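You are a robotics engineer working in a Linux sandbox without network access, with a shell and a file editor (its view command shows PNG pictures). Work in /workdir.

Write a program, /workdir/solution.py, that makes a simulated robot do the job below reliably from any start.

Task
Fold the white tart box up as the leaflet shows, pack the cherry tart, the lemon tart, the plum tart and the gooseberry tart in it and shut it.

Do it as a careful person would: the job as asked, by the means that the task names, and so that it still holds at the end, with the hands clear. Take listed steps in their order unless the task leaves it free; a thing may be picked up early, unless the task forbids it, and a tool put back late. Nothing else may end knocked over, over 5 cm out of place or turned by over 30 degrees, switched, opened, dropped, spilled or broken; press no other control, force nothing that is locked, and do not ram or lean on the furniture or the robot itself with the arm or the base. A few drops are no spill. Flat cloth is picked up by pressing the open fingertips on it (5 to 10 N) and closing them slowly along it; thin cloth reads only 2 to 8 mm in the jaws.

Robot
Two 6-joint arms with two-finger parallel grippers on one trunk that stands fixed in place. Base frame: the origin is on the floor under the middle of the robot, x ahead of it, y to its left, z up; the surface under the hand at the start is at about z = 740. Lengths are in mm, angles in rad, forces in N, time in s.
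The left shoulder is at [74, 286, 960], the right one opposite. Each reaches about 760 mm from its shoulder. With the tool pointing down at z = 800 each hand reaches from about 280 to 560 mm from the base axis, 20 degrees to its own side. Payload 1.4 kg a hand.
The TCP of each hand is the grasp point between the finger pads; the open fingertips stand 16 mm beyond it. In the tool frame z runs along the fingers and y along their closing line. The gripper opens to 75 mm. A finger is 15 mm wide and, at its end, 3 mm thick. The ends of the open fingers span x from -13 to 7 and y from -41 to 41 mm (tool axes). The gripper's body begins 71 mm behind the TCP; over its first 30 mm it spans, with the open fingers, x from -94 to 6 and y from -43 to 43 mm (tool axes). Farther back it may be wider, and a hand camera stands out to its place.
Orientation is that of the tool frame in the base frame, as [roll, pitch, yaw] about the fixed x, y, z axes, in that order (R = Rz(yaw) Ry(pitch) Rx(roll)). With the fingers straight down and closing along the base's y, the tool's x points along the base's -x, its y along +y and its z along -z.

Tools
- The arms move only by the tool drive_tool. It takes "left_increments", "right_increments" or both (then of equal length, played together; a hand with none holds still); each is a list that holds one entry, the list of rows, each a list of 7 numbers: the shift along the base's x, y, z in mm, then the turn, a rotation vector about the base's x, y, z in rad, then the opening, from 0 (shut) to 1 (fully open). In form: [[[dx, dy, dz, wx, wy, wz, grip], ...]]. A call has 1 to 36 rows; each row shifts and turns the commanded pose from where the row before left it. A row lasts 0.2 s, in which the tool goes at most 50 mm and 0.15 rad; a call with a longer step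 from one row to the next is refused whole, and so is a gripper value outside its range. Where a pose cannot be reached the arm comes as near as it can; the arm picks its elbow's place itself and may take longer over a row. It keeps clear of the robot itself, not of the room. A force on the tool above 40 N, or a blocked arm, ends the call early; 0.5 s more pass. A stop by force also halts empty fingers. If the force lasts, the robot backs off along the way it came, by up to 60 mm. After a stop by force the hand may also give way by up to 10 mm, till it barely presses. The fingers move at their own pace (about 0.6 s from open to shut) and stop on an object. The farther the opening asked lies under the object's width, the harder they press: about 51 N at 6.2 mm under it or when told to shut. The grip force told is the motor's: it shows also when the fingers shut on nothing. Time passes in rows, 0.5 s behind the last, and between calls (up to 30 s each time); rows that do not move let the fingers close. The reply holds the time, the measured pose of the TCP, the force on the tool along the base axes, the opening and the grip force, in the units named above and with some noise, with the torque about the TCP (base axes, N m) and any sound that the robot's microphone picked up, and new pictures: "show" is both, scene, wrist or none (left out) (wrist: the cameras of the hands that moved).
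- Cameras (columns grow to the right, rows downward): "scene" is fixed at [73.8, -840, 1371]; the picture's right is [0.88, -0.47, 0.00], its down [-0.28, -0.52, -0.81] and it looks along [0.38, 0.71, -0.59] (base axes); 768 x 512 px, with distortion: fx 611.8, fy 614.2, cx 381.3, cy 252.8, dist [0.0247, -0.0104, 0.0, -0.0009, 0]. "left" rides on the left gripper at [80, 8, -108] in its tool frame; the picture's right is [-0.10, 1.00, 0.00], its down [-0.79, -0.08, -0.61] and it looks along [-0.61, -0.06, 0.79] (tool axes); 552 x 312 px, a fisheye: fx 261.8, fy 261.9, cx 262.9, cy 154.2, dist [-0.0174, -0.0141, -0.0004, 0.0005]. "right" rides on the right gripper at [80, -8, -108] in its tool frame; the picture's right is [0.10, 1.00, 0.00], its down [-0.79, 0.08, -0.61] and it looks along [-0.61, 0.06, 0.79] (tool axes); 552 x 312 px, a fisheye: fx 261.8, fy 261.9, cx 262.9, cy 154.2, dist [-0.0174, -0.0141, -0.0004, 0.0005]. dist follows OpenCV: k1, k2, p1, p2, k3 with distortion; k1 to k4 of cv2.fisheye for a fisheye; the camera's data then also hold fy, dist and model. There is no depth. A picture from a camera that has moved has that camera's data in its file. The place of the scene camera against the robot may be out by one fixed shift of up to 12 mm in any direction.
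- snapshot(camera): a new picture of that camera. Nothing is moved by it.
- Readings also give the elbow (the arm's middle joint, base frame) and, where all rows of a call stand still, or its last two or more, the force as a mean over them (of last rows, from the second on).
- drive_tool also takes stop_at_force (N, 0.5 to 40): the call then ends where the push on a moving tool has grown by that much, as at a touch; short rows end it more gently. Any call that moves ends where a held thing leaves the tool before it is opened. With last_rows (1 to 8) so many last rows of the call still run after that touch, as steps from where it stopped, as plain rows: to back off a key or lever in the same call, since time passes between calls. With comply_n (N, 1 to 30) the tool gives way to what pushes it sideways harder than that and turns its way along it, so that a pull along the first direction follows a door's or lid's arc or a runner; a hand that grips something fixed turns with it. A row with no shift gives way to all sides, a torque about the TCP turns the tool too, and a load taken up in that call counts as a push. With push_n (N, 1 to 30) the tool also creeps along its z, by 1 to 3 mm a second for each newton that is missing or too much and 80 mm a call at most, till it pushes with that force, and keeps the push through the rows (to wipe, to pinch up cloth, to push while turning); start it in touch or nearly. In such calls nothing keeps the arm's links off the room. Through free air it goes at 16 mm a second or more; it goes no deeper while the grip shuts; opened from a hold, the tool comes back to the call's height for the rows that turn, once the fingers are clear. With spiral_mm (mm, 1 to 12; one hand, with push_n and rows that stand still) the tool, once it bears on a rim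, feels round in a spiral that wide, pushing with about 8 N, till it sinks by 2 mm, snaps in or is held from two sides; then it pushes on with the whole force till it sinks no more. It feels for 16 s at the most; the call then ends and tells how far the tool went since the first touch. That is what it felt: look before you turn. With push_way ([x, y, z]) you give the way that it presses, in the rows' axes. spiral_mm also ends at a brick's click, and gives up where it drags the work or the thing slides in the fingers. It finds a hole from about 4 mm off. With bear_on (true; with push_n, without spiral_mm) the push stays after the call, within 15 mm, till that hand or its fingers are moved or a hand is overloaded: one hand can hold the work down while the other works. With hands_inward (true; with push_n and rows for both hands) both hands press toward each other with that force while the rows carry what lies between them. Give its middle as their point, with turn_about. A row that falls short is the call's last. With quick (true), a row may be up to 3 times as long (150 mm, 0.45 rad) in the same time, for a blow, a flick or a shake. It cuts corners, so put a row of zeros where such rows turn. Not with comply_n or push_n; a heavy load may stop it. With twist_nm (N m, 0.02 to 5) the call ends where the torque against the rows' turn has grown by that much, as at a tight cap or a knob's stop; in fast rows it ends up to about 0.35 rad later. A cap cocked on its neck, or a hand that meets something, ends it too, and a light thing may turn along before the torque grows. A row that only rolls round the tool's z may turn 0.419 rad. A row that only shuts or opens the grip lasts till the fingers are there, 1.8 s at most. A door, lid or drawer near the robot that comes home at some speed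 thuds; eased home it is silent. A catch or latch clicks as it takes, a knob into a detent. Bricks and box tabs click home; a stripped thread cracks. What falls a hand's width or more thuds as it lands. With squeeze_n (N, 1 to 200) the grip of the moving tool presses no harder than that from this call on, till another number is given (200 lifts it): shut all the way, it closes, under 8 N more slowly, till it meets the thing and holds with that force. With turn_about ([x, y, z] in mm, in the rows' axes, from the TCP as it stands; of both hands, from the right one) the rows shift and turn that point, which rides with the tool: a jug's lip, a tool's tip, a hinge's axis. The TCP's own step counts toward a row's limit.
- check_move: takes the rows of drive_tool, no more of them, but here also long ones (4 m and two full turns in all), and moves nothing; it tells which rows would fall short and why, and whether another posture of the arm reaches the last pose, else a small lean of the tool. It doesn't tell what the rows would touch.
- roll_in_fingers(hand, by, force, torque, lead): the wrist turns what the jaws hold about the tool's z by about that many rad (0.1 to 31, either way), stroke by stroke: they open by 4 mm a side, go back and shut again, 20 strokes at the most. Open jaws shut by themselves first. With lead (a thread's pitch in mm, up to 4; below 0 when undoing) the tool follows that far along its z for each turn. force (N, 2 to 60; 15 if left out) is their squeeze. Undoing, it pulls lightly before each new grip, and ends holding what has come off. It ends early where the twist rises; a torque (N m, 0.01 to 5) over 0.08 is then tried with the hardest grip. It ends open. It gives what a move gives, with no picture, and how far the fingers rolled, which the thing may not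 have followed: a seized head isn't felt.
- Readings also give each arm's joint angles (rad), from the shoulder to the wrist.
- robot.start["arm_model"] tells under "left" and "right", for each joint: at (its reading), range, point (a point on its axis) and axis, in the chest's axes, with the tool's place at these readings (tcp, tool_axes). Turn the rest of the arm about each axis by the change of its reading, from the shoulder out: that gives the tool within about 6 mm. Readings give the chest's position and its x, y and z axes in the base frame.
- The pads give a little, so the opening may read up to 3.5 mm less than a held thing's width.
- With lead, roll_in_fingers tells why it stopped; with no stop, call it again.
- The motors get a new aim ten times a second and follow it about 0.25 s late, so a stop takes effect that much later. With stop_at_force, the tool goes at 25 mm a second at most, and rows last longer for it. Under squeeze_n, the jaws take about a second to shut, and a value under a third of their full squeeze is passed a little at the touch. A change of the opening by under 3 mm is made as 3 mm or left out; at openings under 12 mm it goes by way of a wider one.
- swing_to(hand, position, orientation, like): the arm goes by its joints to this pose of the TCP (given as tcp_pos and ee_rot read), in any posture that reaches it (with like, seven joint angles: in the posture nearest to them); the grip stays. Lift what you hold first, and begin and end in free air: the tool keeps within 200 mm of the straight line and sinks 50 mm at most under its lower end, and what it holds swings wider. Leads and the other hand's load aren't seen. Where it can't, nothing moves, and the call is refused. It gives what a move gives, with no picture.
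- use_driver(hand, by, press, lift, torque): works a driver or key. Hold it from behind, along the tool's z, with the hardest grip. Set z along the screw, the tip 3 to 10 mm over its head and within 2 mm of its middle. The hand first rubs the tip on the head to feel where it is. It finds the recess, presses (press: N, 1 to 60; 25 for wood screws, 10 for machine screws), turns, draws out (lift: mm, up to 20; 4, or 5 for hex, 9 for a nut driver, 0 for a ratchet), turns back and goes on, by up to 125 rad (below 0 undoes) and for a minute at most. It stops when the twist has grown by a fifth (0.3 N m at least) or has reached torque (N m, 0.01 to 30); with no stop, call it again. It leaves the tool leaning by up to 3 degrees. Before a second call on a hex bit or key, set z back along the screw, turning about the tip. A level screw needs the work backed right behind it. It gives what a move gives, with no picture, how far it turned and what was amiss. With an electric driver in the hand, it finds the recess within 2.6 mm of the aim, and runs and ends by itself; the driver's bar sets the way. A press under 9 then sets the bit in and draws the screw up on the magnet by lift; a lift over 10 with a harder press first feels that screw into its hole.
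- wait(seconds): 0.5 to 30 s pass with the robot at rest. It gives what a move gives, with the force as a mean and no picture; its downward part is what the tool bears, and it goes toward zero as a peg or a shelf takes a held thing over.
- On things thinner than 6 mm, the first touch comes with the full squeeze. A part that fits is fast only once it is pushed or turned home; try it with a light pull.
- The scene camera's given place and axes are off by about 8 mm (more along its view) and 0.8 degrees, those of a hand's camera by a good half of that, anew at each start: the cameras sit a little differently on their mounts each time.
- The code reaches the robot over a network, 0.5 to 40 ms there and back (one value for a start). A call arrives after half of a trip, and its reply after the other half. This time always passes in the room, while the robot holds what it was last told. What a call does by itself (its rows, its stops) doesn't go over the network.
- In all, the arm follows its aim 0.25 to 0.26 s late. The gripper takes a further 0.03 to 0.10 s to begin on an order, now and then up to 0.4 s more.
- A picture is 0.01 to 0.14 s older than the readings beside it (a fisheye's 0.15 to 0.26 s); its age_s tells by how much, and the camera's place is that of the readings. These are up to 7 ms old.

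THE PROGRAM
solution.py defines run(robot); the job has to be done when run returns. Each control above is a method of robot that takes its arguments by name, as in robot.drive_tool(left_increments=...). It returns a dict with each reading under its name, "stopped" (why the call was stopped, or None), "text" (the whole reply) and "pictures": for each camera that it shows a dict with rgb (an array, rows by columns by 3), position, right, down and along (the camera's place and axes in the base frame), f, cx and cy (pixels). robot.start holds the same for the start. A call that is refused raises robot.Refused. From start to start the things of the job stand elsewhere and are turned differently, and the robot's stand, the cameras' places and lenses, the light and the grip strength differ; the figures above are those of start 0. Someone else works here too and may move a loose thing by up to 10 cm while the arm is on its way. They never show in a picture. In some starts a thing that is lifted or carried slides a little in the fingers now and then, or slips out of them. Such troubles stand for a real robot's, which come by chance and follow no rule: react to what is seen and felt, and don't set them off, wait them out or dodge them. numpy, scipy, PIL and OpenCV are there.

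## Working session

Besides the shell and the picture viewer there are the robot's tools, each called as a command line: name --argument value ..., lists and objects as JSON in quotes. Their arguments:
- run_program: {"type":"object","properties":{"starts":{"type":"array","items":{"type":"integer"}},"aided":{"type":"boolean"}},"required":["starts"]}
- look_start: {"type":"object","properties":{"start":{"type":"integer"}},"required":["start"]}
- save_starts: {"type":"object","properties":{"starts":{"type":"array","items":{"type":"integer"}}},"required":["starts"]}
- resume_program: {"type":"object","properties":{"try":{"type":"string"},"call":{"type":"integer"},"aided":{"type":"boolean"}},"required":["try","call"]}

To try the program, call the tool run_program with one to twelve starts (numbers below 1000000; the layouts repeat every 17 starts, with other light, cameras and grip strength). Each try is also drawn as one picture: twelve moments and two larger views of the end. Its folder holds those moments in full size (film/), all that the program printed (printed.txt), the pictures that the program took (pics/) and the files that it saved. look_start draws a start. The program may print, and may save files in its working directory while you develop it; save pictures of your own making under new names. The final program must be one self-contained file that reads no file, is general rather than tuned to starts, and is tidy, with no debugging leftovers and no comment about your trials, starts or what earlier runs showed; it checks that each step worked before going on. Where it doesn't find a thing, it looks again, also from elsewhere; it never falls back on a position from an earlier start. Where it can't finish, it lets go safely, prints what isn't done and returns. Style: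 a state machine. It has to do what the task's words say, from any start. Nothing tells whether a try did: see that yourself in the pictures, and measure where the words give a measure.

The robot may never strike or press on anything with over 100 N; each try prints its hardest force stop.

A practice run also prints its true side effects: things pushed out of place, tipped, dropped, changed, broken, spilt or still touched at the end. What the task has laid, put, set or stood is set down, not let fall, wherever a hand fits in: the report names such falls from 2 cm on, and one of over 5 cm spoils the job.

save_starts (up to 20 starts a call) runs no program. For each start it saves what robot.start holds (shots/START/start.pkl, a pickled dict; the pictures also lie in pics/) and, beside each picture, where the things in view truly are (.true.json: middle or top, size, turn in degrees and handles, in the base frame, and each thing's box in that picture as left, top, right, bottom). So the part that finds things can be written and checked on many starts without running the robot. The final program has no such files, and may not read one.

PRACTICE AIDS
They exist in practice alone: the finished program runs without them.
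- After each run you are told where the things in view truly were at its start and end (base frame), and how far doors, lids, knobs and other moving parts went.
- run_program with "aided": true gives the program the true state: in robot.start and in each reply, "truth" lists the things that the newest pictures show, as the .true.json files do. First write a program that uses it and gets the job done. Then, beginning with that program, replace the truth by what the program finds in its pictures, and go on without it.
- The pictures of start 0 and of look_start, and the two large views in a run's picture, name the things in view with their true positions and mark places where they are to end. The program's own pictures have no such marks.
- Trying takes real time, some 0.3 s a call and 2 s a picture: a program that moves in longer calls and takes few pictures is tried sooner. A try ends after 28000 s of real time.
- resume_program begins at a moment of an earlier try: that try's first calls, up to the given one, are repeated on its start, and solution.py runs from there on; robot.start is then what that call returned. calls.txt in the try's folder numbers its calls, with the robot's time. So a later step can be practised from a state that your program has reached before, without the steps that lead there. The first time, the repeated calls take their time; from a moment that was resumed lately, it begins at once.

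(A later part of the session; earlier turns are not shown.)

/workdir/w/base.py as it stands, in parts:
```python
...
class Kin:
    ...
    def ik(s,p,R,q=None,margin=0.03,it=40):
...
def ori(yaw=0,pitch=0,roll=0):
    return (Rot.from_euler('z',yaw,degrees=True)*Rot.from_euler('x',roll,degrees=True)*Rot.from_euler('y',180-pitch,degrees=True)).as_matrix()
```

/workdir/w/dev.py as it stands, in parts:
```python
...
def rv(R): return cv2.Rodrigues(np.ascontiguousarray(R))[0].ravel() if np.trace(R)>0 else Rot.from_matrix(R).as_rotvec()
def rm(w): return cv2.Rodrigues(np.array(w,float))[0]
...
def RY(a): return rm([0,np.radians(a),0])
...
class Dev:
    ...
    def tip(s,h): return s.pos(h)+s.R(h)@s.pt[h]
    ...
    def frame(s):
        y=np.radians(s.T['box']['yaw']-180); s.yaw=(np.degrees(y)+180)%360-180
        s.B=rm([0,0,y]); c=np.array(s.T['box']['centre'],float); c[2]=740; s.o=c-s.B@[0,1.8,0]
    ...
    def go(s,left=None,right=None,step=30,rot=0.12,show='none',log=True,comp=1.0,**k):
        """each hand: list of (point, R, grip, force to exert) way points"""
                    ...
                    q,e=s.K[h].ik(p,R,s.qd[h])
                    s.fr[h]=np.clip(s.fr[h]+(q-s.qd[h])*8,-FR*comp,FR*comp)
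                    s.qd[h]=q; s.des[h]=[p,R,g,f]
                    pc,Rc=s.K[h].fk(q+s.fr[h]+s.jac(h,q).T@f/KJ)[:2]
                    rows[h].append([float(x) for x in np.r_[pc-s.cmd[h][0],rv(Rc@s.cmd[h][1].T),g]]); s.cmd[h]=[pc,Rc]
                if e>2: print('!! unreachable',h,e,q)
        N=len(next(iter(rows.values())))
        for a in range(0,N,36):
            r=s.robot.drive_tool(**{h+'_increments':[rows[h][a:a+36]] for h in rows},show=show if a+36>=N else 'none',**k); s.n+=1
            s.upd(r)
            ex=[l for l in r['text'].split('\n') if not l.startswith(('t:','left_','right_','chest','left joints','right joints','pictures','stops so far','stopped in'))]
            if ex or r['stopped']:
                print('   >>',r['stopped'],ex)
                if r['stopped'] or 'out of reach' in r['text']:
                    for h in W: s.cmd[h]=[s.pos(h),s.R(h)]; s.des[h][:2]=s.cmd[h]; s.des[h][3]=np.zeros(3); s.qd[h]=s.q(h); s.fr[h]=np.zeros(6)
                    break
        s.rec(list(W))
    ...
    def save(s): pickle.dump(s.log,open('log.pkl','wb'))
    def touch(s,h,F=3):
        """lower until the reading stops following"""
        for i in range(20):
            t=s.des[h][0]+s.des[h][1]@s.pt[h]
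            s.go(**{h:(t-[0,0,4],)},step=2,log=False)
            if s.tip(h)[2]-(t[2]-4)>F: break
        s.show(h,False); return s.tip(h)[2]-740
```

resume_program --try "009_start14" --call 14 --aided true

```text
start 14: the program ran to its end; ended at 31 s after 11 calls; force stops 0; side effects: gk carton is still touched; picture: runs/010_start14/film.png
truly, at the start (base frame, mm): white tart box middle [415.0, 49.0, 741.0], turned 170.0 degrees; cherry tart middle [439.0, 442.0, 750.0], turned 147.0 degrees; white tart box inside top [414.0, 47.0, 743.0], turned 170.0 degrees; lemon tart middle [543.0, 374.0, 750.0], turned -117.0 degrees; plum tart middle [332.0, -359.0, 750.0], turned -134.0 degrees; gooseberry tart middle [640.0, -308.0, 750.0], turned 64.0 degrees; white tart box right front ear middle [330.0, 179.0, 741.0], turned to -0.0 degrees (shut 90.0, open 0.0); white tart box wall top middle [440.0, 187.0, 741.0], turned to -0.0 degrees (shut 90.0, open 0.0); white tart box front wall middle [435.0, 159.0, 741.0], turned to -0.0 degrees (shut 90.0, open 0.0); white tart box inner wall middle [445.0, 215.0, 741.0], turned to -0.0 degrees (shut 90.0, open 0.0); white tart box right lid wing middle [279.0, -153.0, 741.0], turned to 0.0 degrees (shut 90.0, open 0.0); white tart box right side middle [309.0, 68.0, 741.0], turned to -0.0 degrees (shut 90.0, open 0.0); white tart box right back ear middle [289.0, -42.0, 741.0], turned to 0.0 degrees (shut 90.0, open 0.0); white tart box lid middle [375.0, -167.0, 741.0], turned to 0.0 degrees (shut 90.0, open 0.0); white tart box back wall middle [394.0, -62.0, 741.0], turned to -0.0 degrees (shut 90.0, open 0.0); white tart box lid flap middle [356.0, -268.0, 741.0], turned to 0.0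 degrees (shut 90.0, open 0.0)
truly, at the end (base frame, mm): white tart box middle [417.0, 48.0, 741.0], turned 169.0 degrees; cherry tart middle [439.0, 442.0, 750.0], turned 147.0 degrees; white tart box inside top [417.0, 47.0, 743.0], turned 169.0 degrees; lemon tart middle [543.0, 374.0, 750.0], turned -117.0 degrees; plum tart middle [332.0, -359.0, 750.0], turned -134.0 degrees; gooseberry tart middle [640.0, -308.0, 750.0], turned 64.0 degrees; white tart box left side middle [523.0, 28.0, 742.0], turned to 0.0 degrees (shut 90.0, open 0.0); white tart box right side middle [312.0, 69.0, 741.0], turned to -0.0 degrees (shut 90.0, open 0.0); white tart box left back ear middle [502.0, -81.0, 742.0], turned to 0.0 degrees (shut 90.0, open 0.0); white tart box back wall middle [396.0, -62.0, 741.0], turned to 0.0 degrees (shut 90.0, open 0.0); white tart box right front ear middle [333.0, 179.0, 742.0], turned to 0.0 degrees (shut 90.0, open 0.0); white tart box right back ear middle [291.0, -41.0, 742.0], turned to 0.0 degrees (shut 90.0, open 0.0); white tart box left front ear middle [544.0, 139.0, 742.0], turned to 0.0 degrees (shut 90.0, open 0.0); white tart box front wall middle [438.0, 159.0, 742.0], turned to 0.0 degrees (shut 90.0, open 0.0); white tart box wall top middle [444.0, 187.0, 742.0], turned to 0.0 degrees (shut 90.0, open 0.0); white tart box left lid wing middle [471.0, -188.0, 742.0], turned to 0.0 degrees (shut 90.0, open 0.0)
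truly, parts that move: white tart box right front ear turns from 90 (shut) to 0 (open) degrees: -0 at the start, -0 to -0 on the way, 0 at the end; white tart box wall top turns from 90 (shut) to 0 (open) degrees: -0 at the start, -0 to -0 on the way, 0 at the end; white tart box front wall turns from 90 (shut) to 0 (open) degrees: -0 at the start, -0 to -0 on the way, 0 at the end; white tart box inner wall turns from 90 (shut) to 0 (open) degrees: -0 at the start, -0 to -0 on the way, 0 at the end; white tart box right lid wing turns from 90 (shut) to 0 (open) degrees: 0 at the start, 0 to 0 on the way, 0 at the end; white tart box right side turns from 90 (shut) to 0 (open) degrees: -0 at the start, -0 to 3.9 on the way, -0 at the end; white tart box right back ear turns from 90 (shut) to 0 (open) degrees: 0 at the start, 0 to 0 on the way, 0 at the end; white tart box lid turns from 90 (shut) to 0 (open) degrees: 0 at the start, 0 to 0 on the way, 0 at the end
#15 r [ 67.5 -30.6   3.2] e [-2.5 -0.6 -3.4] F [-0.1  0.4 18.4] 
#16 l [-126.2   19.1    1.6] e [ 1.8 -0.9  0.6] F [-7.8 -0.2  1.6] [415, 49, 741] y170 t0 
#17 l [-123.6   19.6    5.9] e [ 3.9 -0.4 -1.6] F [-7.2  0.4 -2.9] [417, 48, 741] y169 t0 RS=4
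#18 l [-100.    12.3   18.2] e [26.2 -7.7  4.4] F [-3.  -0.1 -1.9] [417, 48, 741] y169 t0 
#19 l [-80.8   6.4  33.1] e [ 42.9 -13.6  12.5] F [ 0.1 -0.  -1.5] [417, 48, 741] y169 t0 
#20 l [-74.6   4.7  40.2] e [ 45.  -15.3  12.6] F [ 0.4  0.  -0.5] [417, 48, 741] y169 t0 
#21 l [-75.4   6.8  42.3] e [ 39.  -13.2   8.4] F [ 0.5 -0.   0.6] [417, 48, 741] y169 t0 
#22 l [-87.9  13.   42.9] e [20.3 -7.   3.8] F [ 0.8  0.  -1.7] [417, 48, 741] y169 t0 
#23 l [-84.3  16.1  44.9] e [13.1 -3.9  0.2] F [ 0.4 -0.1 -0.3] [417, 48, 741] y169 t0 
#24 l [-150.1   22.    39.1] e [-0.1  2.  -0.9] F [ 1.   0.4 -3.5] [417, 48, 741] y169 t0 
#25 l [-150.2   22.1   39. ] e [-0.2  2.1 -1. ] F [ 1.   0.4 -3.5] [417, 48, 741] y169 t0
```

```bash
cd /workdir/runs/010_start14/pics; ls | tr '\n' ' '; python3 - <<'E'
from PIL import Image
import glob
f=sorted(glob.glob('*left.png'))
W=Image.new('RGB',(1500,1200))
for k in range(3):
    W.paste(Image.open(f[-10+k]).crop((150,100,225,175)).resize((500,500),Image.LANCZOS),(500*k,0))
g=sorted(glob.glob('*scene.png'))
for k in range(2):
    W.paste(Image.open(g[-10+k]).crop((200,140,425,350)).resize((750,700),Image.LANCZOS),(750*k,500))
W.save('/workdir/w/m.png')
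E
```

```text
018_left.json 018_left.png 018_scene.json 018_scene.png 020_left.json 020_left.png 020_scene.json 020_scene.png 021_left.json 021_left.png 021_scene.json 021_scene.png 022_left.json 022_left.png 022_scene.json 022_scene.png 023_left.json 023_left.png 023_scene.json 023_scene.png 024_left.json 024_left.png 024_scene.json 024_scene.png 025_left.json 025_left.png 025_scene.json 025_scene.png 026_left.json 026_left.png 026_scene.json 026_scene.png 027_left.json 027_left.png 027_scene.json 027_scene.png 028_left.json 028_left.png 028_scene.json 028_scene.png 029_left.json 029_left.png 029_scene.json 029_scene.png 
```

View /workdir/w/m.png

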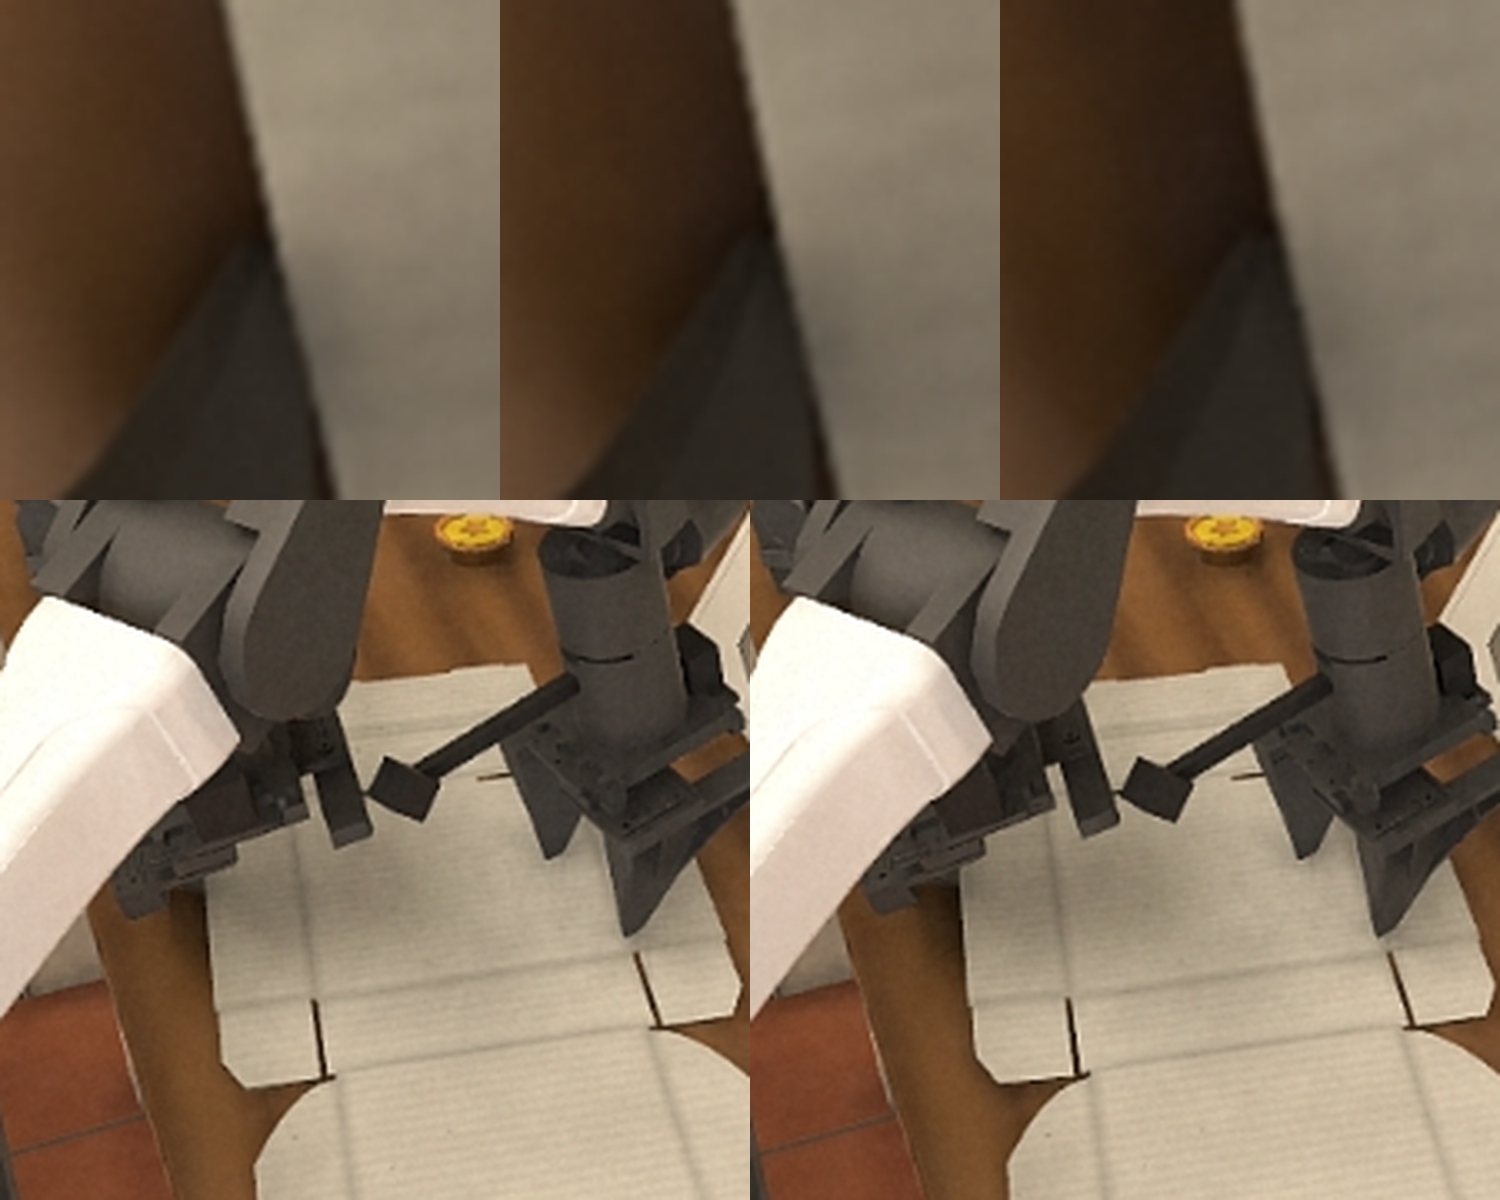

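```bash
cd /workdir; cat > solution.py <<'E'
import sys; sys.path.insert(0,'/workdir/w')
from dev import *
def run(robot):
    d=Dev(robot,('009_start14',9)); W=d.W; y=d.yaw; B=d.B
    v=20; r=47.5
    for tilt,f,st,pit in ((3,4,3,0),(12,2.5,3,0),(12,4,3,0),(12,4,3,10),(12,4,3,-10),(22,3,3,0),(22,5,3,0)):
        R=B@RY(-tilt)@ori(-90,pit)
        d.go(left=(W(-143,v,6),R,1),log=False)
        z=d.touch('left',2)
        def P(a,f,p=1.5):
            t=np.radians(a)
            return (W(-81.5-r*np.cos(t),v,z+r*np.sin(t)),R,1,B@[f*np.cos(t)+p*np.sin(t),0,-f*np.sin(t)+p*np.cos(t)])
        d.go(left=[P(0,1,0),P(0,f,-0.7),P(0,f,-0.7),P(0,f,-0.7)],step=3)
        print('trial',tilt,f,st,pit)
        d.go(left=[P(5,f),P(18,f)],step=st,show='scene')
        d.go(left=(W(-150,v,18),R,1),show='scene')
        if d.T['right side']['now']>4: break
E
```

```text
(no output)
```

resume_program --try "009_start14" --call 9 --aided true

```text
start 14: the program ran to its end; ended at 64 s after 36 calls; force stops 0; side effects: gk carton is still touched; picture: runs/011_start14/film.png
truly, at the start (base frame, mm): white tart box middle [415.0, 49.0, 741.0], turned 170.0 degrees; cherry tart middle [439.0, 442.0, 750.0], turned 147.0 degrees; white tart box inside top [414.0, 47.0, 743.0], turned 170.0 degrees; lemon tart middle [543.0, 374.0, 750.0], turned -117.0 degrees; plum tart middle [332.0, -359.0, 750.0], turned -134.0 degrees; gooseberry tart middle [640.0, -308.0, 750.0], turned 64.0 degrees; white tart box right front ear middle [330.0, 179.0, 741.0], turned to -0.0 degrees (shut 90.0, open 0.0); white tart box wall top middle [440.0, 187.0, 741.0], turned to -0.0 degrees (shut 90.0, open 0.0); white tart box front wall middle [435.0, 159.0, 741.0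], turned to -0.0 degrees (shut 90.0, open 0.0); white tart box inner wall middle [445.0, 215.0, 741.0], turned to -0.0 degrees (shut 90.0, open 0.0); white tart box right lid wing middle [279.0, -153.0, 741.0], turned to 0.0 degrees (shut 90.0, open 0.0); white tart box right side middle [309.0, 68.0, 741.0], turned to -0.0 degrees (shut 90.0, open 0.0); white tart box right back ear middle [289.0, -42.0, 741.0], turned to 0.0 degrees (shut 90.0, open 0.0); white tart box lid middle [375.0, -167.0, 741.0], turned to 0.0 degrees (shut 90.0, open 0.0); white tart box back wall middle [394.0, -62.0, 741.0], turned to -0.0 degrees (shut 90.0, open 0.0); white tart box lid flap middle [356.0, -268.0, 741.0], turned to 0.0 degrees (shut 90.0, open 0.0)
truly, at the end (base frame, mm): white tart box middle [414.0, 49.0, 741.0], turned 170.0 degrees; cherry tart middle [439.0, 442.0, 750.0], turned 147.0 degrees; white tart box inside top [414.0, 47.0, 743.0], turned 170.0 degrees; lemon tart middle [543.0, 374.0, 750.0], turned -117.0 degrees; plum tart middle [332.0, -359.0, 750.0], turned -134.0 degrees; gooseberry tart middle [640.0, -308.0, 750.0], turned 64.0 degrees; white tart box left side middle [520.0, 29.0, 741.0], turned to 0.0 degrees (shut 90.0, open 0.0); white tart box right side middle [309.0, 68.0, 742.0], turned to 0.8 degrees (shut 90.0, open 0.0); white tart box left back ear middle [499.0, -81.0, 741.0], turned to 0.0 degrees (shut 90.0, open 0.0); white tart box back wall middle [394.0, -62.0, 741.0], turned to 0.0 degrees (shut 90.0, open 0.0); white tart box right front ear middle [330.0, 179.0, 742.0], turned to 0.0 degrees (shut 90.0, open 0.0); white tart box right back ear middle [289.0, -42.0, 742.0], turned to 0.0 degrees (shut 90.0, open 0.0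); white tart box front wall middle [435.0, 159.0, 742.0], turned to -0.0 degrees (shut 90.0, open 0.0); white tart box left front ear middle [540.0, 140.0, 742.0], turned to -0.0 degrees (shut 90.0, open 0.0); white tart box wall top middle [440.0, 188.0, 742.0], turned to -0.0 degrees (shut 90.0, open 0.0); white tart box left lid wing middle [469.0, -188.0, 741.0], turned to 0.0 degrees (shut 90.0, open 0.0)
truly, parts that move: white tart box right front ear turns from 90 (shut) to 0 (open) degrees: -0 at the start, -0 to -0 on the way, 0 at the end; white tart box wall top turns from 90 (shut) to 0 (open) degrees: -0 at the start, -0 to -0 on the way, -0 at the end; white tart box front wall turns from 90 (shut) to 0 (open) degrees: -0 at the start, -0 to -0 on the way, -0 at the end; white tart box inner wall turns from 90 (shut) to 0 (open) degrees: -0 at the start, -0 to -0 on the way, -0 at the end; white tart box right lid wing turns from 90 (shut) to 0 (open) degrees: 0 at the start, 0 to 0 on the way, 0 at the end; white tart box right side turns from 90 (shut) to 0 (open) degrees: -0 at the start, -0 to 1.2 on the way, 0.8 at the end; white tart box right back ear turns from 90 (shut) to 0 (open) degrees: 0 at the start, 0 to 0 on the way, 0 at the end; white tart box lid turns from 90 (shut) to 0 (open) degrees: 0 at the start, 0 to 0 on the way, 0 at the end
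. 0.] F [-0.  -0.1 -0.1] [415, 49, 741] y170 t0 RS=1
#15 l [-119.4   12.8   28.5] e [30.6 -7.2 10.5] F [3.4 0.2 1.8] [415, 49, 741] y170 t0 RS=1
#17 l [-110.3   10.8   11.3] e [32.7 -9.2  9.3] F [4.7 0.  0.5] 
#18 l [-98.1  17.   17.2] e [30.9 -3.   5.9] F [ 2.3  1.2 -0.1] 
trial 12 2.5 3 0
#19 l [-94.2  20.3  28.3] e [32.5  0.3  2.3] F [ 3.5  2.2 -5.5] [415, 49, 741] y170 t0 RS=1
#20 l [-111.9    8.5   28.5] e [ 38.1 -11.5  10.5] F [ 5.3  0.5 -0.3] [415, 49, 741] y170 t0 RS=1
#22 l [-107.1    8.8   11. ] e [ 35.9 -11.2   9. ] F [4.4 0.  1.3] 
#23 l [-92.8  17.1  16.4] e [36.2 -2.9  5.4] F [ 2.1  1.3 -1.4] 
trial 12 4 3 0
#24 l [-79.7  16.4  33.2] e [47.  -3.6  7.5] F [ 4.   2.  -4.4] [415, 49, 741] y170 t0 RS=1
#25 l [-106.2    5.8   32. ] e [ 43.8 -14.2  14. ] F [ 5.8  0.3 -0.2] [415, 49, 741] y170 t0 RS=1
#27 l [-108.9    7.6   11.3] e [ 34.1 -12.4   9.3] F [ 4.  -0.5  1.9] 
#28 l [-64.2  -1.2  29.8] e [ 64.8 -21.2  18.5] F [ 4.7 -1.1 -1.8] 
trial 12 4 3 10
#29 l [-53.1  -5.9  48. ] e [ 73.5 -25.9  22. ] F [ 7.6 -2.4 -6.5] [415, 49, 741] y170 t0 RS=1
#30 l [-109.2    5.3   30.4] e [ 40.8 -14.7  12.4] F [ 4.5 -0.1  0.8] [415, 49, 741] y170 t0 RS=1
#32 l [-106.8    9.7   12.8] e [ 36.2 -10.3  10.8] F [5.1 0.4 1.8] 
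   >> None ['left hand out of reach, approached as far as the arm can: row 8 (row 8: the arm would meet the other arm; short by 7.0 mm and 0.035 rad)']
#33 l [-102.6   15.7   19.9] e [-0. -0. -0.] F [ 0. -0.  0.] 
trial 12 4 3 -10
   >> None ['left hand out of reach, approached as far as the arm can: row 10 (row 10: the arm would meet the other arm; short by 17.0 mm and 0.035 rad)']
#34 l [-103.    14.8   19.6] e [-0. -0. -0.] F [-0.  0.  0.] [415, 49, 741] y170 t0 RS=1
#35 l [-125.4   10.8   28.5] e [24.6 -9.2 10.5] F [ 2.5  0.9 -2.7] [415, 49, 741] y170 t0 RS=1
#37 l [-113.4    8.5   13.6] e [ 29.6 -11.5  11.6] F [ 4.8 -0.  -4.3] 
#38 l [-79.   -2.7  34.1] e [ 50.  -22.7  20.5] F [ 5.2 -0.6 -5.2] 
trial 22 3 3 0
#39 l [-69.4  -4.7  51.6] e [ 57.2 -24.7  23.4] F [ 7.  -0.9 -6.3] [415, 49, 741] y170 t0 RS=1
#40 l [-116.8    6.4   32.3] e [ 33.2 -13.6  14.3] F [ 6.3 -0.  -5.6] [415, 49, 741] y170 t0 RS=1
#42 l [-112.2    7.1   15. ] e [ 30.8 -12.9  13. ] F [ 4.6 -0.2 -3.1] 
#43 l [-65.9  -6.8  42. ] e [ 63.1 -26.8  27. ] F [ 5.9 -0.8 -5.7] 
trial 22 5 3 0
#44 l [-57.9  -9.1  57.4] e [ 68.7 -29.1  27.7] F [ 7.2 -1.1 -5.4] [414, 49, 741] y170 t0 RS=1
#45 l [-114.5    6.8   31.1] e [ 35.5 -13.2  13.1] F [ 7.4  0.3 -7.1] [414, 49, 741] y170 t0 RS=1
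```

```bash
cd /workdir/runs/011_start14; head -8 printed.txt | cut -c1-200; python3 - <<'E'
import sys; sys.path.insert(0,'/workdir/w')
from dev import *
L=pickle.load(open('log.pkl','rb'))
st=pickle.load(open('/workdir/shots/14/start.pkl','rb'))
h='left';K=Kin(st,h)
for l in L[:8]:
    q=np.array(l['r'][h+'_joint angles'])[Kin.J]
    qc,e=K.ik(l['cmd'][h][0],l['cmd'][h][1],q,margin=0)
    print(l['n'],l['r']['t'],l['cmd'][h][0],l['r'][h+'_tcp_pos'],q.round(2).tolist(),np.round((qc-q)*1000),l['r'][h+'_force'])
E
```

```text
#12 l [-143.8   20.5    0.3] e [-0.8  0.5  2.3] F [-0.  -0.4  3.8] 
#13 l [-128.4   19.8    0.7] e [ 0.6 -0.2  0.4] F [-3.9 -0.1  1.5] 
trial 3 4 3 0
   >> None ['left hand out of reach, approached as far as the arm can: row 2 (row 2: the arm would meet the other arm; short by 3.0 mm and 0.0 rad)']
#14 l [-127.9   19.9    2.3] e [0. 0. 0.] F [-0.  -0.1 -0.1] [415, 49, 741] y170 t0 RS=1
#15 l [-119.4   12.8   28.5] e [30.6 -7.2 10.5] F [3.4 0.2 1.8] [415, 49, 741] y170 t0 RS=1
#17 l [-110.3   10.8   11.3] e [32.7 -9.2  9.3] F [4.7 0.  0.5] 
#18 l [-98.1  17.   17.2] e [30.9 -3.   5.9] F [ 2.3  1.2 -0.1] 
10 13.9 [314.4  85.  761.7] [313.5, 84.8, 763.8] [0.83, 0.59, 2.0, 0.52, 1.6, -0.92] [-6. 10. -8.  2. -5. -7.] [-1.2, 0.3, 0.0]
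11 14.8 [310.5  89.2 754.3] [313.5, 85.5, 759.1] [0.82, 0.6, 2.0, 0.5, 1.6, -0.92] [-4.  8. 11. -7. -8. -7.] [0.4, 0.4, 0.4]
12 15.7 [309.4  90.3 749.8] [312.7, 86.0, 758.1] [0.82, 0.6, 2.0, 0.5, 1.6, -0.92] [ -4.  20.  12. -16.  -5.  -5.] [1.1, -0.6, 6.0]
13 18.1 [355.7  69.2 762.5] [327.8, 82.6, 758.5] [0.8, 0.63, 1.94, 0.52, 1.6, -0.95] [-11.   6. -23. -84.  38. -19.] [-4.7, 2.2, 1.2]
14 19.0 [328.3  82.5 760.1] [328.3, 82.5, 760.1] [0.8, 0.63, 1.94, 0.53, 1.6, -0.95] [-0. -1.  0.  1.  0. -2.] [-4.3, 1.7, -0.4]
15 19.9 [303.5  89.3 778.2] [333.4, 75.3, 790.3] [0.82, 0.51, 2.0, 0.48, 1.64, -0.93] [ 21.  18.  29.  66. -33.  23.] [0.8, -0.8, -0.5]
16 20.9 [309.1  86.6 771.6] [339.2, 70.4, 782.7] [0.87, 0.48, 2.14, 0.24, 1.75, -0.91] [ 16.   3.  27.  88. -40.  38.] [0.6, 0.3, -0.7]
17 21.8 [305.8  90.5 759.8] [337.8, 72.3, 778.7] [0.87, 0.49, 2.15, 0.22, 1.75, -0.91] [ 15.  34.  16.  89. -40.  38.] [0.5, 0.3, 0.0]
```

```bash
cd /workdir; python3 - <<'E'
s=open('w/dev.py').read()
s=s.replace("""            r=s.robot.drive_tool(""","""            c=s.robot.check_move(**{h+'_increments':[rows[h][a:a+36]] for h in rows})
            if s.n<2: print(c)
            if 'short by' in c['text']: print('CHECK',c['text'][:400]); raise SystemExit
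            s.n+=1
            r=s.robot.drive_tool(""")
open('w/dev.py','w').write(s)
E
cat > solution.py <<'E'
import sys; sys.path.insert(0,'/workdir/w')
from dev import *
def run(robot):
    d=Dev(robot); d.frame(); W=d.W; y=d.yaw; B=d.B
    Rr=ori(y+75,15); v=55; r=47.5
    d.pt['left']=np.array([0,-37.5,16])
    d.go(left=(W(-145,v,100),B@RY(-3)@ori(-90,0),1),right=(W(30,-80,120),Rr,1))
    d.go(left=(W(-142,v,8),),right=(W(30,-80,12),Rr,1))
    z=d.touch('right'); d.go(right=(W(30,-80,z),Rr,1,[0,0,-20]))
    for tilt,f,st,pit in ((3,4,3,0),(12,2.5,3,0),(12,4,3,0),(12,4,3,10),(12,4,3,-10),(20,3,3,0)):
        R=B@RY(-tilt)@ori(-90,pit)
        d.go(left=(W(-140,v,6),R,1),log=False)
        z=d.touch('left',2)
        def P(a,f,p=1.5):
            t=np.radians(a)
            return (W(-81.5-r*np.cos(t),v,z+r*np.sin(t)),R,1,B@[f*np.cos(t)+p*np.sin(t),0,-f*np.sin(t)+p*np.cos(t)])
        d.go(left=[P(0,1,0),P(0,4,-0.7),P(0,4,-0.7),P(0,4,-3),P(0,f,-3)],step=3)
        print('trial',tilt,f,st,pit)
        d.go(left=[P(0,f,0),P(5,f),P(15,f)],step=st,show='scene')
        d.go(left=(W(-150,v,18),R,1),show='scene')
        if d.T['right side']['now']>4: break
E
```

```text
(no output)
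```

run_program --starts '[14]' --aided true

```text
start 14: the program ran to its end; ended at 62 s after 84 calls; force stops 0; side effects: gk carton is still touched; gk carton back is still touched; picture: runs/012_start14/film.png
truly, at the start (base frame, mm): white tart box middle [415.0, 49.0, 741.0], turned 170.0 degrees; cherry tart middle [439.0, 442.0, 750.0], turned 147.0 degrees; white tart box inside top [414.0, 47.0, 743.0], turned 170.0 degrees; lemon tart middle [543.0, 374.0, 750.0], turned -117.0 degrees; plum tart middle [332.0, -359.0, 750.0], turned -134.0 degrees; gooseberry tart middle [640.0, -308.0, 750.0], turned 64.0 degrees; white tart box right front ear middle [330.0, 179.0, 741.0], turned to -0.0 degrees (shut 90.0, open 0.0); white tart box wall top middle [440.0, 187.0, 741.0], turned to -0.0 degrees (shut 90.0, open 0.0); white tart box front wall middle [435.0, 159.0, 741.0], turned to -0.0 degrees (shut 90.0, open 0.0); white tart box inner wall middle [445.0, 215.0, 741.0], turned to -0.0 degrees (shut 90.0, open 0.0); white tart box right lid wing middle [279.0, -153.0, 741.0], turned to 0.0 degrees (shut 90.0, open 0.0); white tart box right side middle [309.0, 68.0, 741.0], turned to -0.0 degrees (shut 90.0, open 0.0); white tart box right back ear middle [289.0, -42.0, 741.0], turned to 0.0 degrees (shut 90.0, open 0.0); white tart box lid middle [375.0, -167.0, 741.0], turned to 0.0 degrees (shut 90.0, open 0.0); white tart box back wall middle [394.0, -62.0, 741.0], turned to -0.0 degrees (shut 90.0, open 0.0); white tart box lid flap middle [356.0, -268.0, 741.0], turned to 0.0 degrees (shut 90.0, open 0.0)
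truly, at the end (base frame, mm): white tart box middle [418.0, 48.0, 741.0], turned 168.0 degrees; cherry tart middle [439.0, 442.0, 750.0], turned 147.0 degrees; white tart box inside top [418.0, 46.0, 743.0], turned 168.0 degrees; lemon tart middle [543.0, 374.0, 750.0], turned -117.0 degrees; plum tart middle [332.0, -359.0, 750.0], turned -134.0 degrees; gooseberry tart middle [640.0, -308.0, 750.0], turned 64.0 degrees; white tart box back wall middle [395.0, -62.0, 741.0], turned to 0.0 degrees (shut 90.0, open 0.0); white tart box right side middle [313.0, 70.0, 742.0], turned to 0.7 degrees (shut 90.0, open 0.0); white tart box right front ear middle [336.0, 180.0, 742.0], turned to 0.1 degrees (shut 90.0, open 0.0); white tart box left back ear middle [500.0, -84.0, 742.0], turned to 1.3 degrees (shut 90.0, open 0.0); white tart box left side middle [523.0, 26.0, 742.0], turned to 0.0 degrees (shut 90.0, open 0.0); white tart box lid middle [373.0, -167.0, 741.0], turned to 0.0 degrees (shut 90.0, open 0.0); white tart box right back ear middle [290.0, -40.0, 742.0], turned to 1.3 degrees (shut 90.0, open 0.0); white tart box front wall middle [441.0, 157.0, 742.0], turned to 0.2 degrees (shut 90.0, open 0.0); white tart box left lid wing middle [467.0, -190.0, 742.0], turned to 0.0 degrees (shut 90.0, open 0.0); white tart box wall top middle [447.0, 186.0, 742.0], turned to -0.0 degrees (shut 90.0, open 0.0)
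truly, parts that move: white tart box right front ear turns from 90 (shut) to 0 (open) degrees: -0 at the start, -0 to 0.1 on the way, 0.1 at the end; white tart box wall top turns from 90 (shut) to 0 (open) degrees: -0 at the start, -0 to -0 on the way, -0 at the end; white tart box front wall turns from 90 (shut) to 0 (open) degrees: -0 at the start, -0 to 0.2 on the way, 0.2 at the end; white tart box inner wall turns from 90 (shut) to 0 (open) degrees: -0 at the start, -0 to -0 on the way, -0 at the end; white tart box right lid wing turns from 90 (shut) to 0 (open) degrees: 0 at the start, 0 to 0 on the way, 0 at the end; white tart box right side turns from 90 (shut) to 0 (open) degrees: -0 at the start, -0 to 1.8 on the way, 0.7 at the end; white tart box right back ear turns from 90 (shut) to 0 (open) degrees: 0 at the start, 0 to 1.3 on the way, 1.3 at the end; white tart box lid turns from 90 (shut) to 0 (open) degrees: 0 at the start, 0 to 0 on the way, 0 at the end
2 0.1] F [-0.2 -0.7  0.9] 
#4 l [-145.7   57.5    7.7] e [-3.7  2.5 -0.3] F [ 0.  -0.4  1.6] 
#4 r [ 29.7 -81.4  11.7] e [-0.3 -1.4 -0.3] F [-0.2 -0.4  1.6] 
#10 r [ 29.2 -82.1   5.4] e [-0.8 -2.1  5.4] F [-0.7 -1.   4.3] 
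#12 r [ 26.9 -82.5   3.1] e [-3.1 -2.5 -2.3] F [ 0.   0.2 18. ] 
#18 l [-141.3   56.2    0.5] e [-1.3  1.2  2.5] F [-0.1 -0.5  3.5] 
#20 l [-127.9   55.7   -0. ] e [ 1.1  0.7 -0.5] F [-3.8  0.1  3.4] 
trial 3 4 3 0
#22 l [-126.8   55.9    3.7] e [ 0.6  0.9 -9.1] F [-3.6  0.8 -7. ] [415, 48, 742] y169 t1 RS=2
#24 l [-151.    56.     8.7] e [-1.   1.  -9.3] F [ 0.5  0.7 -7.5] [415, 48, 741] y169 t0 RS=1 RBE=1 LBE=1
#30 l [-147.4   57.7    0.6] e [-7.4  2.7  2.6] F [-1.5 -0.5  6. ] 
#32 l [-145.7   58.3    0.2] e [-16.7   3.3  -0.3] F [-4.9 -0.6  7.5] 
trial 12 2.5 3 0
#34 l [-127.    54.1    5.2] e [ 0.3 -0.9 -7.6] F [-1.4  0.3 -6.7] [415, 48, 743] y169 t1 RS=2 RBE=1 LBE=1 BW=1
#36 l [-153.7   56.7    9.1] e [-3.7  1.7 -8.9] F [ 1.5  0.5 -8.2] [415, 48, 741] y169 t0 RS=1 RBE=1 LBE=1
#42 l [-145.5   55.4    0.2] e [-5.5  0.4  2.2] F [-1.4 -0.9  6.4] 
#44 l [-143.5   55.5    0.3] e [-14.5   0.5   0.1] F [-6.3 -1.1  9.5] 
trial 12 4 3 0
#46 l [-125.5   53.2    4.9] e [ 1.9 -1.8 -7.6] F [-2.5  0.2 -5.7] [416, 48, 743] y169 t1 RS=2 RBE=1 LBE=1 BW=1
#48 l [-152.3   54.9    9.1] e [-2.3 -0.1 -8.9] F [ 1.6  0.1 -6.4] [416, 48, 741] y169 t0 RS=1 RBE=1 LBE=1
#54 l [-147.7   55.4    0.6] e [-7.7  0.4  2.6] F [-1.9  0.1  8.7] 
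#56 l [-145.5   56.2    0.9] e [-16.5   1.2   0.3] F [-6.5 -0.3  8.2] 
trial 12 4 3 10
#58 l [-96.   43.8  18.1] e [ 31.3 -11.2   5.2] F [ 0.6 -0.9 -5.6] [418, 48, 741] y168 t0 RS=1 RBE=1 LBE=1
#60 l [-148.4   54.9   11.1] e [ 1.6 -0.1 -6.9] F [ 2.1 -0.4 -8.7] [418, 48, 741] y168 t0 RS=1 RBE=1 LBE=1
#66 l [-142.8   55.4    2.2] e [-2.8  0.4  4.2] F [-1.3 -1.2  5.9] 
#68 l [-140.5   55.7    2.2] e [-11.5   0.7   0. ] F [-6.  -1.9  8.9] 
trial 12 4 3 -10
#70 l [-123.4   54.7    7. ] e [ 4.  -0.3 -7.4] F [-2.6  0.6 -3.2] [418, 48, 743] y168 t1 RS=2 RBE=1 LBE=1 BW=1
#72 l [-152.5   56.6    9.7] e [-2.5  1.6 -8.3] F [ 1.2  0.3 -3. ] [418, 48, 741] y168 t0 RS=1 RBE=1 LBE=1
#78 l [-148.3   56.9    1. ] e [-8.3  1.9  3. ] F [-3.5 -1.3  9.9] 
#80 l [-146.8   56.8    0.9] e [-17.8   1.8  -0.1] F [-7.3 -1.5 12.6] 
trial 20 3 3 0
#82 l [-106.6   45.3   13.6] e [20.8 -9.7  0.3] F [ 1.5 -0.3 -5.8] [418, 48, 741] y168 t0 RS=1 RBE=1 LBE=1
#84 l [-151.8   55.7    9.8] e [-1.8  0.7 -8.2] F [ 2.6  0.2 -6.6] [418, 48, 741] y168 t0 RS=1 RBE=1 LBE=1
```

```bash
cd /workdir/runs/012_start14; head -2 printed.txt | cut -c1-600; python3 - <<'E'
import sys; sys.path.insert(0,'/workdir/w')
from dev import *
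L=pickle.load(open('log.pkl','rb'))
st=pickle.load(open('/workdir/shots/14/start.pkl','rb'))
h='left';K=Kin(st,h)
for l in L[6:18]:
    q=np.array(l['r'][h+'_joint angles'])[Kin.J]
    qc,e=K.ik(l['cmd'][h][0],l['cmd'][h][1],q,margin=0)
    print(l['n'],l['r']['t'],l['cmd'][h][0],l['r'][h+'_tcp_pos'],np.round((qc-q)*1000),l['r'][h+'_force'],np.degrees(rv(l['cmd'][h][1]@Rot.from_euler('xyz',l['r'][h+'_ee_rot']).as_matrix().T)))
E
```

```text
{'stopped': None, 'text': 'every row is in reach', 'every row is in reach': '', 'truth': [{'name': 'white tart box', 'centre': [415.0, 49.0, 741.0], 'size': [163.0, 173.0, 3.0], 'yaw': 170.0, 'tilt': 0, 'foot_top_z': [740.0, 743.0]}, {'name': 'cherry tart', 'centre': [439.0, 442.0, 750.0], 'size': [53.0, 53.0, 20.0], 'yaw': 147.0, 'tilt': 0, 'foot_top_z': [740.0, 760.0]}, {'name': 'white tart box inside', 'top': [414.0, 47.0, 743.0], 'size': [136.0, 136.0], 'yaw': 170.0}, {'name': 'lemon tart', 'centre': [543.0, 374.0, 750.0], 'size': [53.0, 53.0, 20.0], 'yaw': -117.0, 'tilt': 0, 'foot_top_z':
#2 l [-146.4   57.   101. ] e [-1.4  2.   1. ] F [-0.4  0.3 -0.4] 
14 11.3 [326.6 118.1 762.1] [321.9, 119.7, 763.4] [ -6.  12. -13.  -6.   2.  -5.] [-0.2, 0.3, 0.4] [-0.2 -0.3 -0. ]
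16 12.3 [320.1 123.9 754.9] [322.0, 120.5, 759.0] [-4. 11.  4. -2.  2. -4.] [0.0, 0.3, 1.1] [ 0.6  0.6 -0. ]
18 13.2 [318.9 125.  750.4] [321.4, 120.6, 758.4] [ -4.  21.   9. -13.   2.  -4.] [0.1, 0.2, 6.0] [0.7 0.6 0. ]
20 15.8 [362.5 103.6 760. ] [334.4, 117.6, 758.0] [-10.  12. -24. -96.  25. -13.] [-5.3, 1.8, 3.1] [-2.9 -5.5 -0.1]
22 17.8 [370.7 100.  787.1] [335.5, 117.6, 761.7] [-12. -49. -39. -56.  32. -18.] [-4.3, 1.6, -1.1] [-3.8 -7.4 -0.1]
24 19.0 [311.4 121.7 777.8] [311.7, 122.3, 766.7] [  3. -36.  -3.  32.   1.   1.] [0.3, -0.4, -0.8] [-0.3 -0.4 -0.1]
26 20.0 [318.  120.5 771.5] [312.8, 122.6, 763.6] [ -2. -27.   4.  -8.  10.  -1.] [0.8, -0.1, 4.7] [-0.8 -1.7  0.2]
28 20.9 [314.4 124.1 760. ] [312.8, 123.1, 763.2] [ -3.  10.   6. -22.   7.  -1.] [-1.6, -0.2, 10.3] [ 0.1 -0.5  0.2]
30 21.9 [314.4 124.2 756.1] [312.8, 123.4, 763.3] [ -3.  23.   9. -38.   3.  -1.] [-3.1, 0.0, 14.9] [-0.2 -0.5  0.2]
32 24.4 [344.6 109.8 763.6] [315.5, 123.3, 761.5] [ -16.   14.  -17. -113.   29.  -19.] [-6.1, 0.5, 13.2] [-3.2 -5.9  0.2]
34 26.4 [356.2 104.1 791.7] [331.8, 116.7, 768.7] [-10. -47. -30. -25.  26. -16.] [-2.7, -0.8, -1.6] [-2.7 -5.2 -0.1]
36 27.4 [308.2 122.4 783.3] [306.1, 124.0, 772.4] [  3. -31. -10.  31.   9.   2.] [0.3, -1.1, -1.2] [-0.2 -0.7  0. ]
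```

```bash
cd /workdir; python3 - <<'E'
s=open('w/dev.py').read()
s=s.replace("""            c=s.robot.check_move(**{h+'_increments':[rows[h][a:a+36]] for h in rows})
            if s.n<2: print(c)
""","""            big={h:[] for h in rows}; acc={h:[np.zeros(3),np.eye(3)] for h in rows}; m=len(rows[h][a:a+36])
            for j in range(m):
                for h in rows: x=rows[h][a+j]; acc[h]=[acc[h][0]+x[:3],rm(x[3:6])@acc[h][1]]
                if j==m-1 or (max(np.linalg.norm(acc[h][0]) for h in rows)>15 and j<m-3):
                    for h in rows: big[h].append([float(x) for x in np.r_[acc[h][0],rv(acc[h][1]),rows[h][a+j][6]]]); acc[h]=[np.zeros(3),np.eye(3)]
            c=s.robot.check_move(**{h+'_increments':[big[h]] for h in rows})
""")
open('w/dev.py','w').write(s)
E
cat > solution.py <<'E'
import sys; sys.path.insert(0,'/workdir/w')
from dev import *
def run(robot):
    d=Dev(robot); d.frame(); W=d.W; y=d.yaw; B=d.B
    d.go(left=(np.array([300,250,900.]),ori(-30,0),1))
    Rr=ori(y+40,20)
    d.go(right=(W(-30,-50,100),Rr,1))
    d.go(right=(W(-30,-50,12),Rr,1))
    z=d.touch('right'); d.go(right=(W(-30,-50,z),Rr,1,[0,0,-10]),show='scene')
    t=W(-30,-50,z); goal=np.array([375-30,-10-50,t[2]])
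    for k in (0.25,0.5,0.75,1):
        u=(goal-t)/np.linalg.norm(goal-t)
        d.go(right=(t+(goal-t)*k,ori(y*(1-k)+40,20),1,np.array([0,0,-10])+3*u),step=8,show='scene')
    d.go(right=(None,None,1,[0,0,-15]),show='scene')
    d.frame(); B=d.B; v=70
    d.pt['left']=np.array([0,-37.5,16]); R=B@RY(-12)@ori(-90,30)
    d.go(left=(W(-150,v,100),R,1))
    d.go(left=(W(-150,v,-15),R,1),show='both')
    def P(a,r=45):
        t=np.radians(a); return (W(-81.5-r*np.cos(t),v,r*np.sin(t)-12),R,1)
    for a in (0,10,20,30):
        d.go(left=P(a),step=5,show='scene')
    d.go(left=(W(-150,v,0),R,1),show='both')
E
```

```text
(no output)
```

run_program --starts '[5]' --aided true

```text
start 5: the program ran to its end; ended at 26 s after 38 calls; force stops 0; side effects: gk carton is still touched; picture: runs/013_start5/film.png
truly, at the start (base frame, mm): white tart box middle [480.0, -38.0, 741.0], turned -174.0 degrees; cherry tart middle [453.0, 383.0, 750.0], turned -130.0 degrees; white tart box inside top [480.0, -40.0, 743.0], turned -174.0 degrees; lemon tart middle [583.0, 246.0, 750.0], turned 121.0 degrees; plum tart middle [340.0, -350.0, 750.0], turned 123.0 degrees; gooseberry tart middle [588.0, -476.0, 750.0], turned -50.0 degrees; white tart box right front ear middle [362.0, 64.0, 741.0], turned to -0.0 degrees (shut 90.0, open 0.0); white tart box inner wall middle [463.0, 131.0, 741.0], turned to -0.0 degrees (shut 90.0, open 0.0); white tart box wall top middle [466.0, 102.0, 741.0], turned to -0.0 degrees (shut 90.0, open 0.0); white tart box front wall middle [469.0, 74.0, 741.0], turned to -0.0 degrees (shut 90.0, open 0.0); white tart box right back ear middle [384.0, -160.0, 741.0], turned to 0.0 degrees (shut 90.0, open 0.0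); white tart box right side middle [373.0, -48.0, 741.0], turned to -0.0 degrees (shut 90.0, open 0.0); white tart box right lid wing middle [405.0, -269.0, 741.0], turned to 0.0 degrees (shut 90.0, open 0.0); white tart box back wall middle [491.0, -150.0, 741.0], turned to -0.0 degrees (shut 90.0, open 0.0); white tart box left front ear middle [575.0, 84.0, 741.0], turned to -0.0 degrees (shut 90.0, open 0.0); white tart box lid middle [501.0, -256.0, 741.0], turned to 0.0 degrees (shut 90.0, open 0.0)
truly, at the end (base frame, mm): white tart box middle [406.0, -8.0, 741.0], turned -174.0 degrees; white tart box inside top [406.0, -10.0, 743.0], turned -174.0 degrees; lemon tart middle [583.0, 246.0, 750.0], turned 121.0 degrees; plum tart middle [340.0, -350.0, 750.0], turned 123.0 degrees; gooseberry tart middle [588.0, -476.0, 750.0], turned -50.0 degrees; white tart box right front ear middle [288.0, 93.0, 742.0], turned to 0.0 degrees (shut 90.0, open 0.0); white tart box right side middle [300.0, -19.0, 742.0], turned to 0.0 degrees (shut 90.0, open 0.0); white tart box right back ear middle [311.0, -130.0, 742.0], turned to 0.0 degrees (shut 90.0, open 0.0); white tart box back wall middle [418.0, -120.0, 742.0], turned to 0.0 degrees (shut 90.0, open 0.0); white tart box front wall middle [395.0, 104.0, 742.0], turned to 0.0 degrees (shut 90.0, open 0.0); white tart box wall top middle [392.0, 132.0, 742.0], turned to 0.0 degrees (shut 90.0, open 0.0); white tart box inner wall middle [389.0, 161.0, 742.0], turned to 0.0 degrees (shut 90.0, open 0.0); white tart box left side middle [513.0, 3.0, 742.0], turned to 0.0 degrees (shut 90.0, open 0.0); white tart box right lid wing middle [333.0, -240.0, 742.0], turned to 0.0 degrees (shut 90.0, open 0.0); white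 tart box left back ear middle [524.0, -108.0, 742.0], turned to 0.0 degrees (shut 90.0, open 0.0); white tart box lid middle [429.0, -226.0, 742.0], turned to -0.0 degrees (shut 90.0, open 0.0)
truly, parts that move: white tart box right front ear turns from 90 (shut) to 0 (open) degrees: -0 at the start, -0 to -0 on the way, 0 at the end; white tart box inner wall turns from 90 (shut) to 0 (open) degrees: -0 at the start, -0 to -0 on the way, 0 at the end; white tart box wall top turns from 90 (shut) to 0 (open) degrees: -0 at the start, -0 to -0 on the way, 0 at the end; white tart box front wall turns from 90 (shut) to 0 (open) degrees: -0 at the start, -0 to -0 on the way, 0 at the end; white tart box right back ear turns from 90 (shut) to 0 (open) degrees: 0 at the start, 0 to 0 on the way, 0 at the end; white tart box right side turns from 90 (shut) to 0 (open) degrees: -0 at the start, -0 to -0 on the way, 0 at the end; white tart box right lid wing turns from 90 (shut) to 0 (open) degrees: 0 at the start, 0 to 0 on the way, 0 at the end; white tart box back wall turns from 90 (shut) to 0 (open) degrees: -0 at the start, -0 to -0 on the way, 0 at the end
#2 l [-149.8  307.7  160.8] e [-0.9  0.7  0.8] F [-0.   0.   1.5] 
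#4 r [-32.1 -49.6  99. ] e [-2.1  0.4 -1. ] F [-0.2  0.1  0.3] 
#6 r [-32.  -52.2   9.8] e [-2.  -2.2 -2.2] F [-0.3 -0.2  0.8] 
#12 r [-33.7 -52.6   4.3] e [-3.7 -2.6  4.3] F [-1.8 -0.9  5. ] 
#14 r [-34.7 -53.7   3.5] e [-4.7 -3.7 -0.8] F [-0.2 -0.1  9.3] [480, -38, 741] y-174 t0 
#16 r [-55.3 -44.4   3.8] e [ 1.4 -5.4 -0.5] F [ 3.2 -1.6  9.3] [467, -32, 741] y-174 t0 
#18 r [-79.9 -33.2   3.8] e [ 3.4 -5.2 -0.5] F [ 3.  -1.6  9.2] [447, -23, 741] y-174 t0 
#20 r [-107.5  -20.5    3.8] e [ 2.4 -3.5 -0.5] F [ 3.4 -1.3  8.6] [425, -14, 741] y-173 t0 
#22 r [-132.7   -9.5    3.6] e [ 3.8 -3.6 -0.7] F [ 3.4 -1.2  8.5] [405, -6, 741] y-173 t0 
#24 r [-132.8   -9.4    3.3] e [ 3.8 -3.4 -1. ] F [ 1.   0.1 12.7] [404, -5, 741] y-173 t0 
#26 l [-150.8   73.5   97. ] e [-0.8  3.5 -3. ] F [-0.3  1.6  4.1] 
#28 l [-151.5   73.9   -5.3] e [-1.5  3.9  9.7] F [-1.4  7.3 15.9] [404, -5, 741] y-173 t0 
#30 l [-140.9   76.    -3.5] e [-14.4   6.    8.5] F [-2.   3.5  5.2] [406, -8, 741] y-174 t0 
#32 l [-140.4   76.4   -1.6] e [-14.5   6.4   2.6] F [-1.1 -0.5 -4. ] [406, -8, 741] y-174 t0 
#34 l [-142.    76.8    0.2] e [-18.2   6.8  -3.2] F [-1.4 -2.8 -9.2] [406, -8, 741] y-174 t0 
#36 l [-137.6   78.2    6.3] e [-17.1   8.2  -4.2] F [-1.6 -1.6 -6. ] [406, -8, 741] y-174 t0 
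#38 l [-151.1   71.8   -0.2] e [-1.1  1.8 -0.2] F [-0.3  1.1  2. ] [406, -8, 741] y-174 t0
```

```bash
cd /workdir; cat > solution.py <<'E'
import sys; sys.path.insert(0,'/workdir/w')
from dev import *
def run(robot):
    d=Dev(robot,('013_start5',24)); W=d.W
    t=d.tip('right')
    d.go(right=(t+[-45,0,0],None,1,[-1.5,0,-5]),step=8,show='scene')
    d.frame(); B=d.B
    d.go(right=(d.tip('right')+[0,0,20],None,1))
    d.go(right=(W(-25,-50,20),ori(65,30),1))
    z=d.touch('right'); d.go(right=(W(-25,-50,z),None,1,[0,0,-15]),show='scene')
    d.frame(); B=d.B; v=110
    d.pt['left']=np.array([0,-37.5,16]); R=B@RY(-12)@ori(-90,20)
    d.go(left=(W(-145,v,100),R,1))
    d.go(left=(W(-145,v,-15),R,1),show='both')
    def P(a,r=45):
        t=np.radians(a); return (W(-81.5-r*np.cos(t),v,r*np.sin(t)-12),R,1)
    for a in (0,10,20,30,40,50):
        d.go(left=P(a),step=5,show='scene')
    d.go(left=(W(-150,v,0),R,1),show='both')
E
```

```text
(no output)
```

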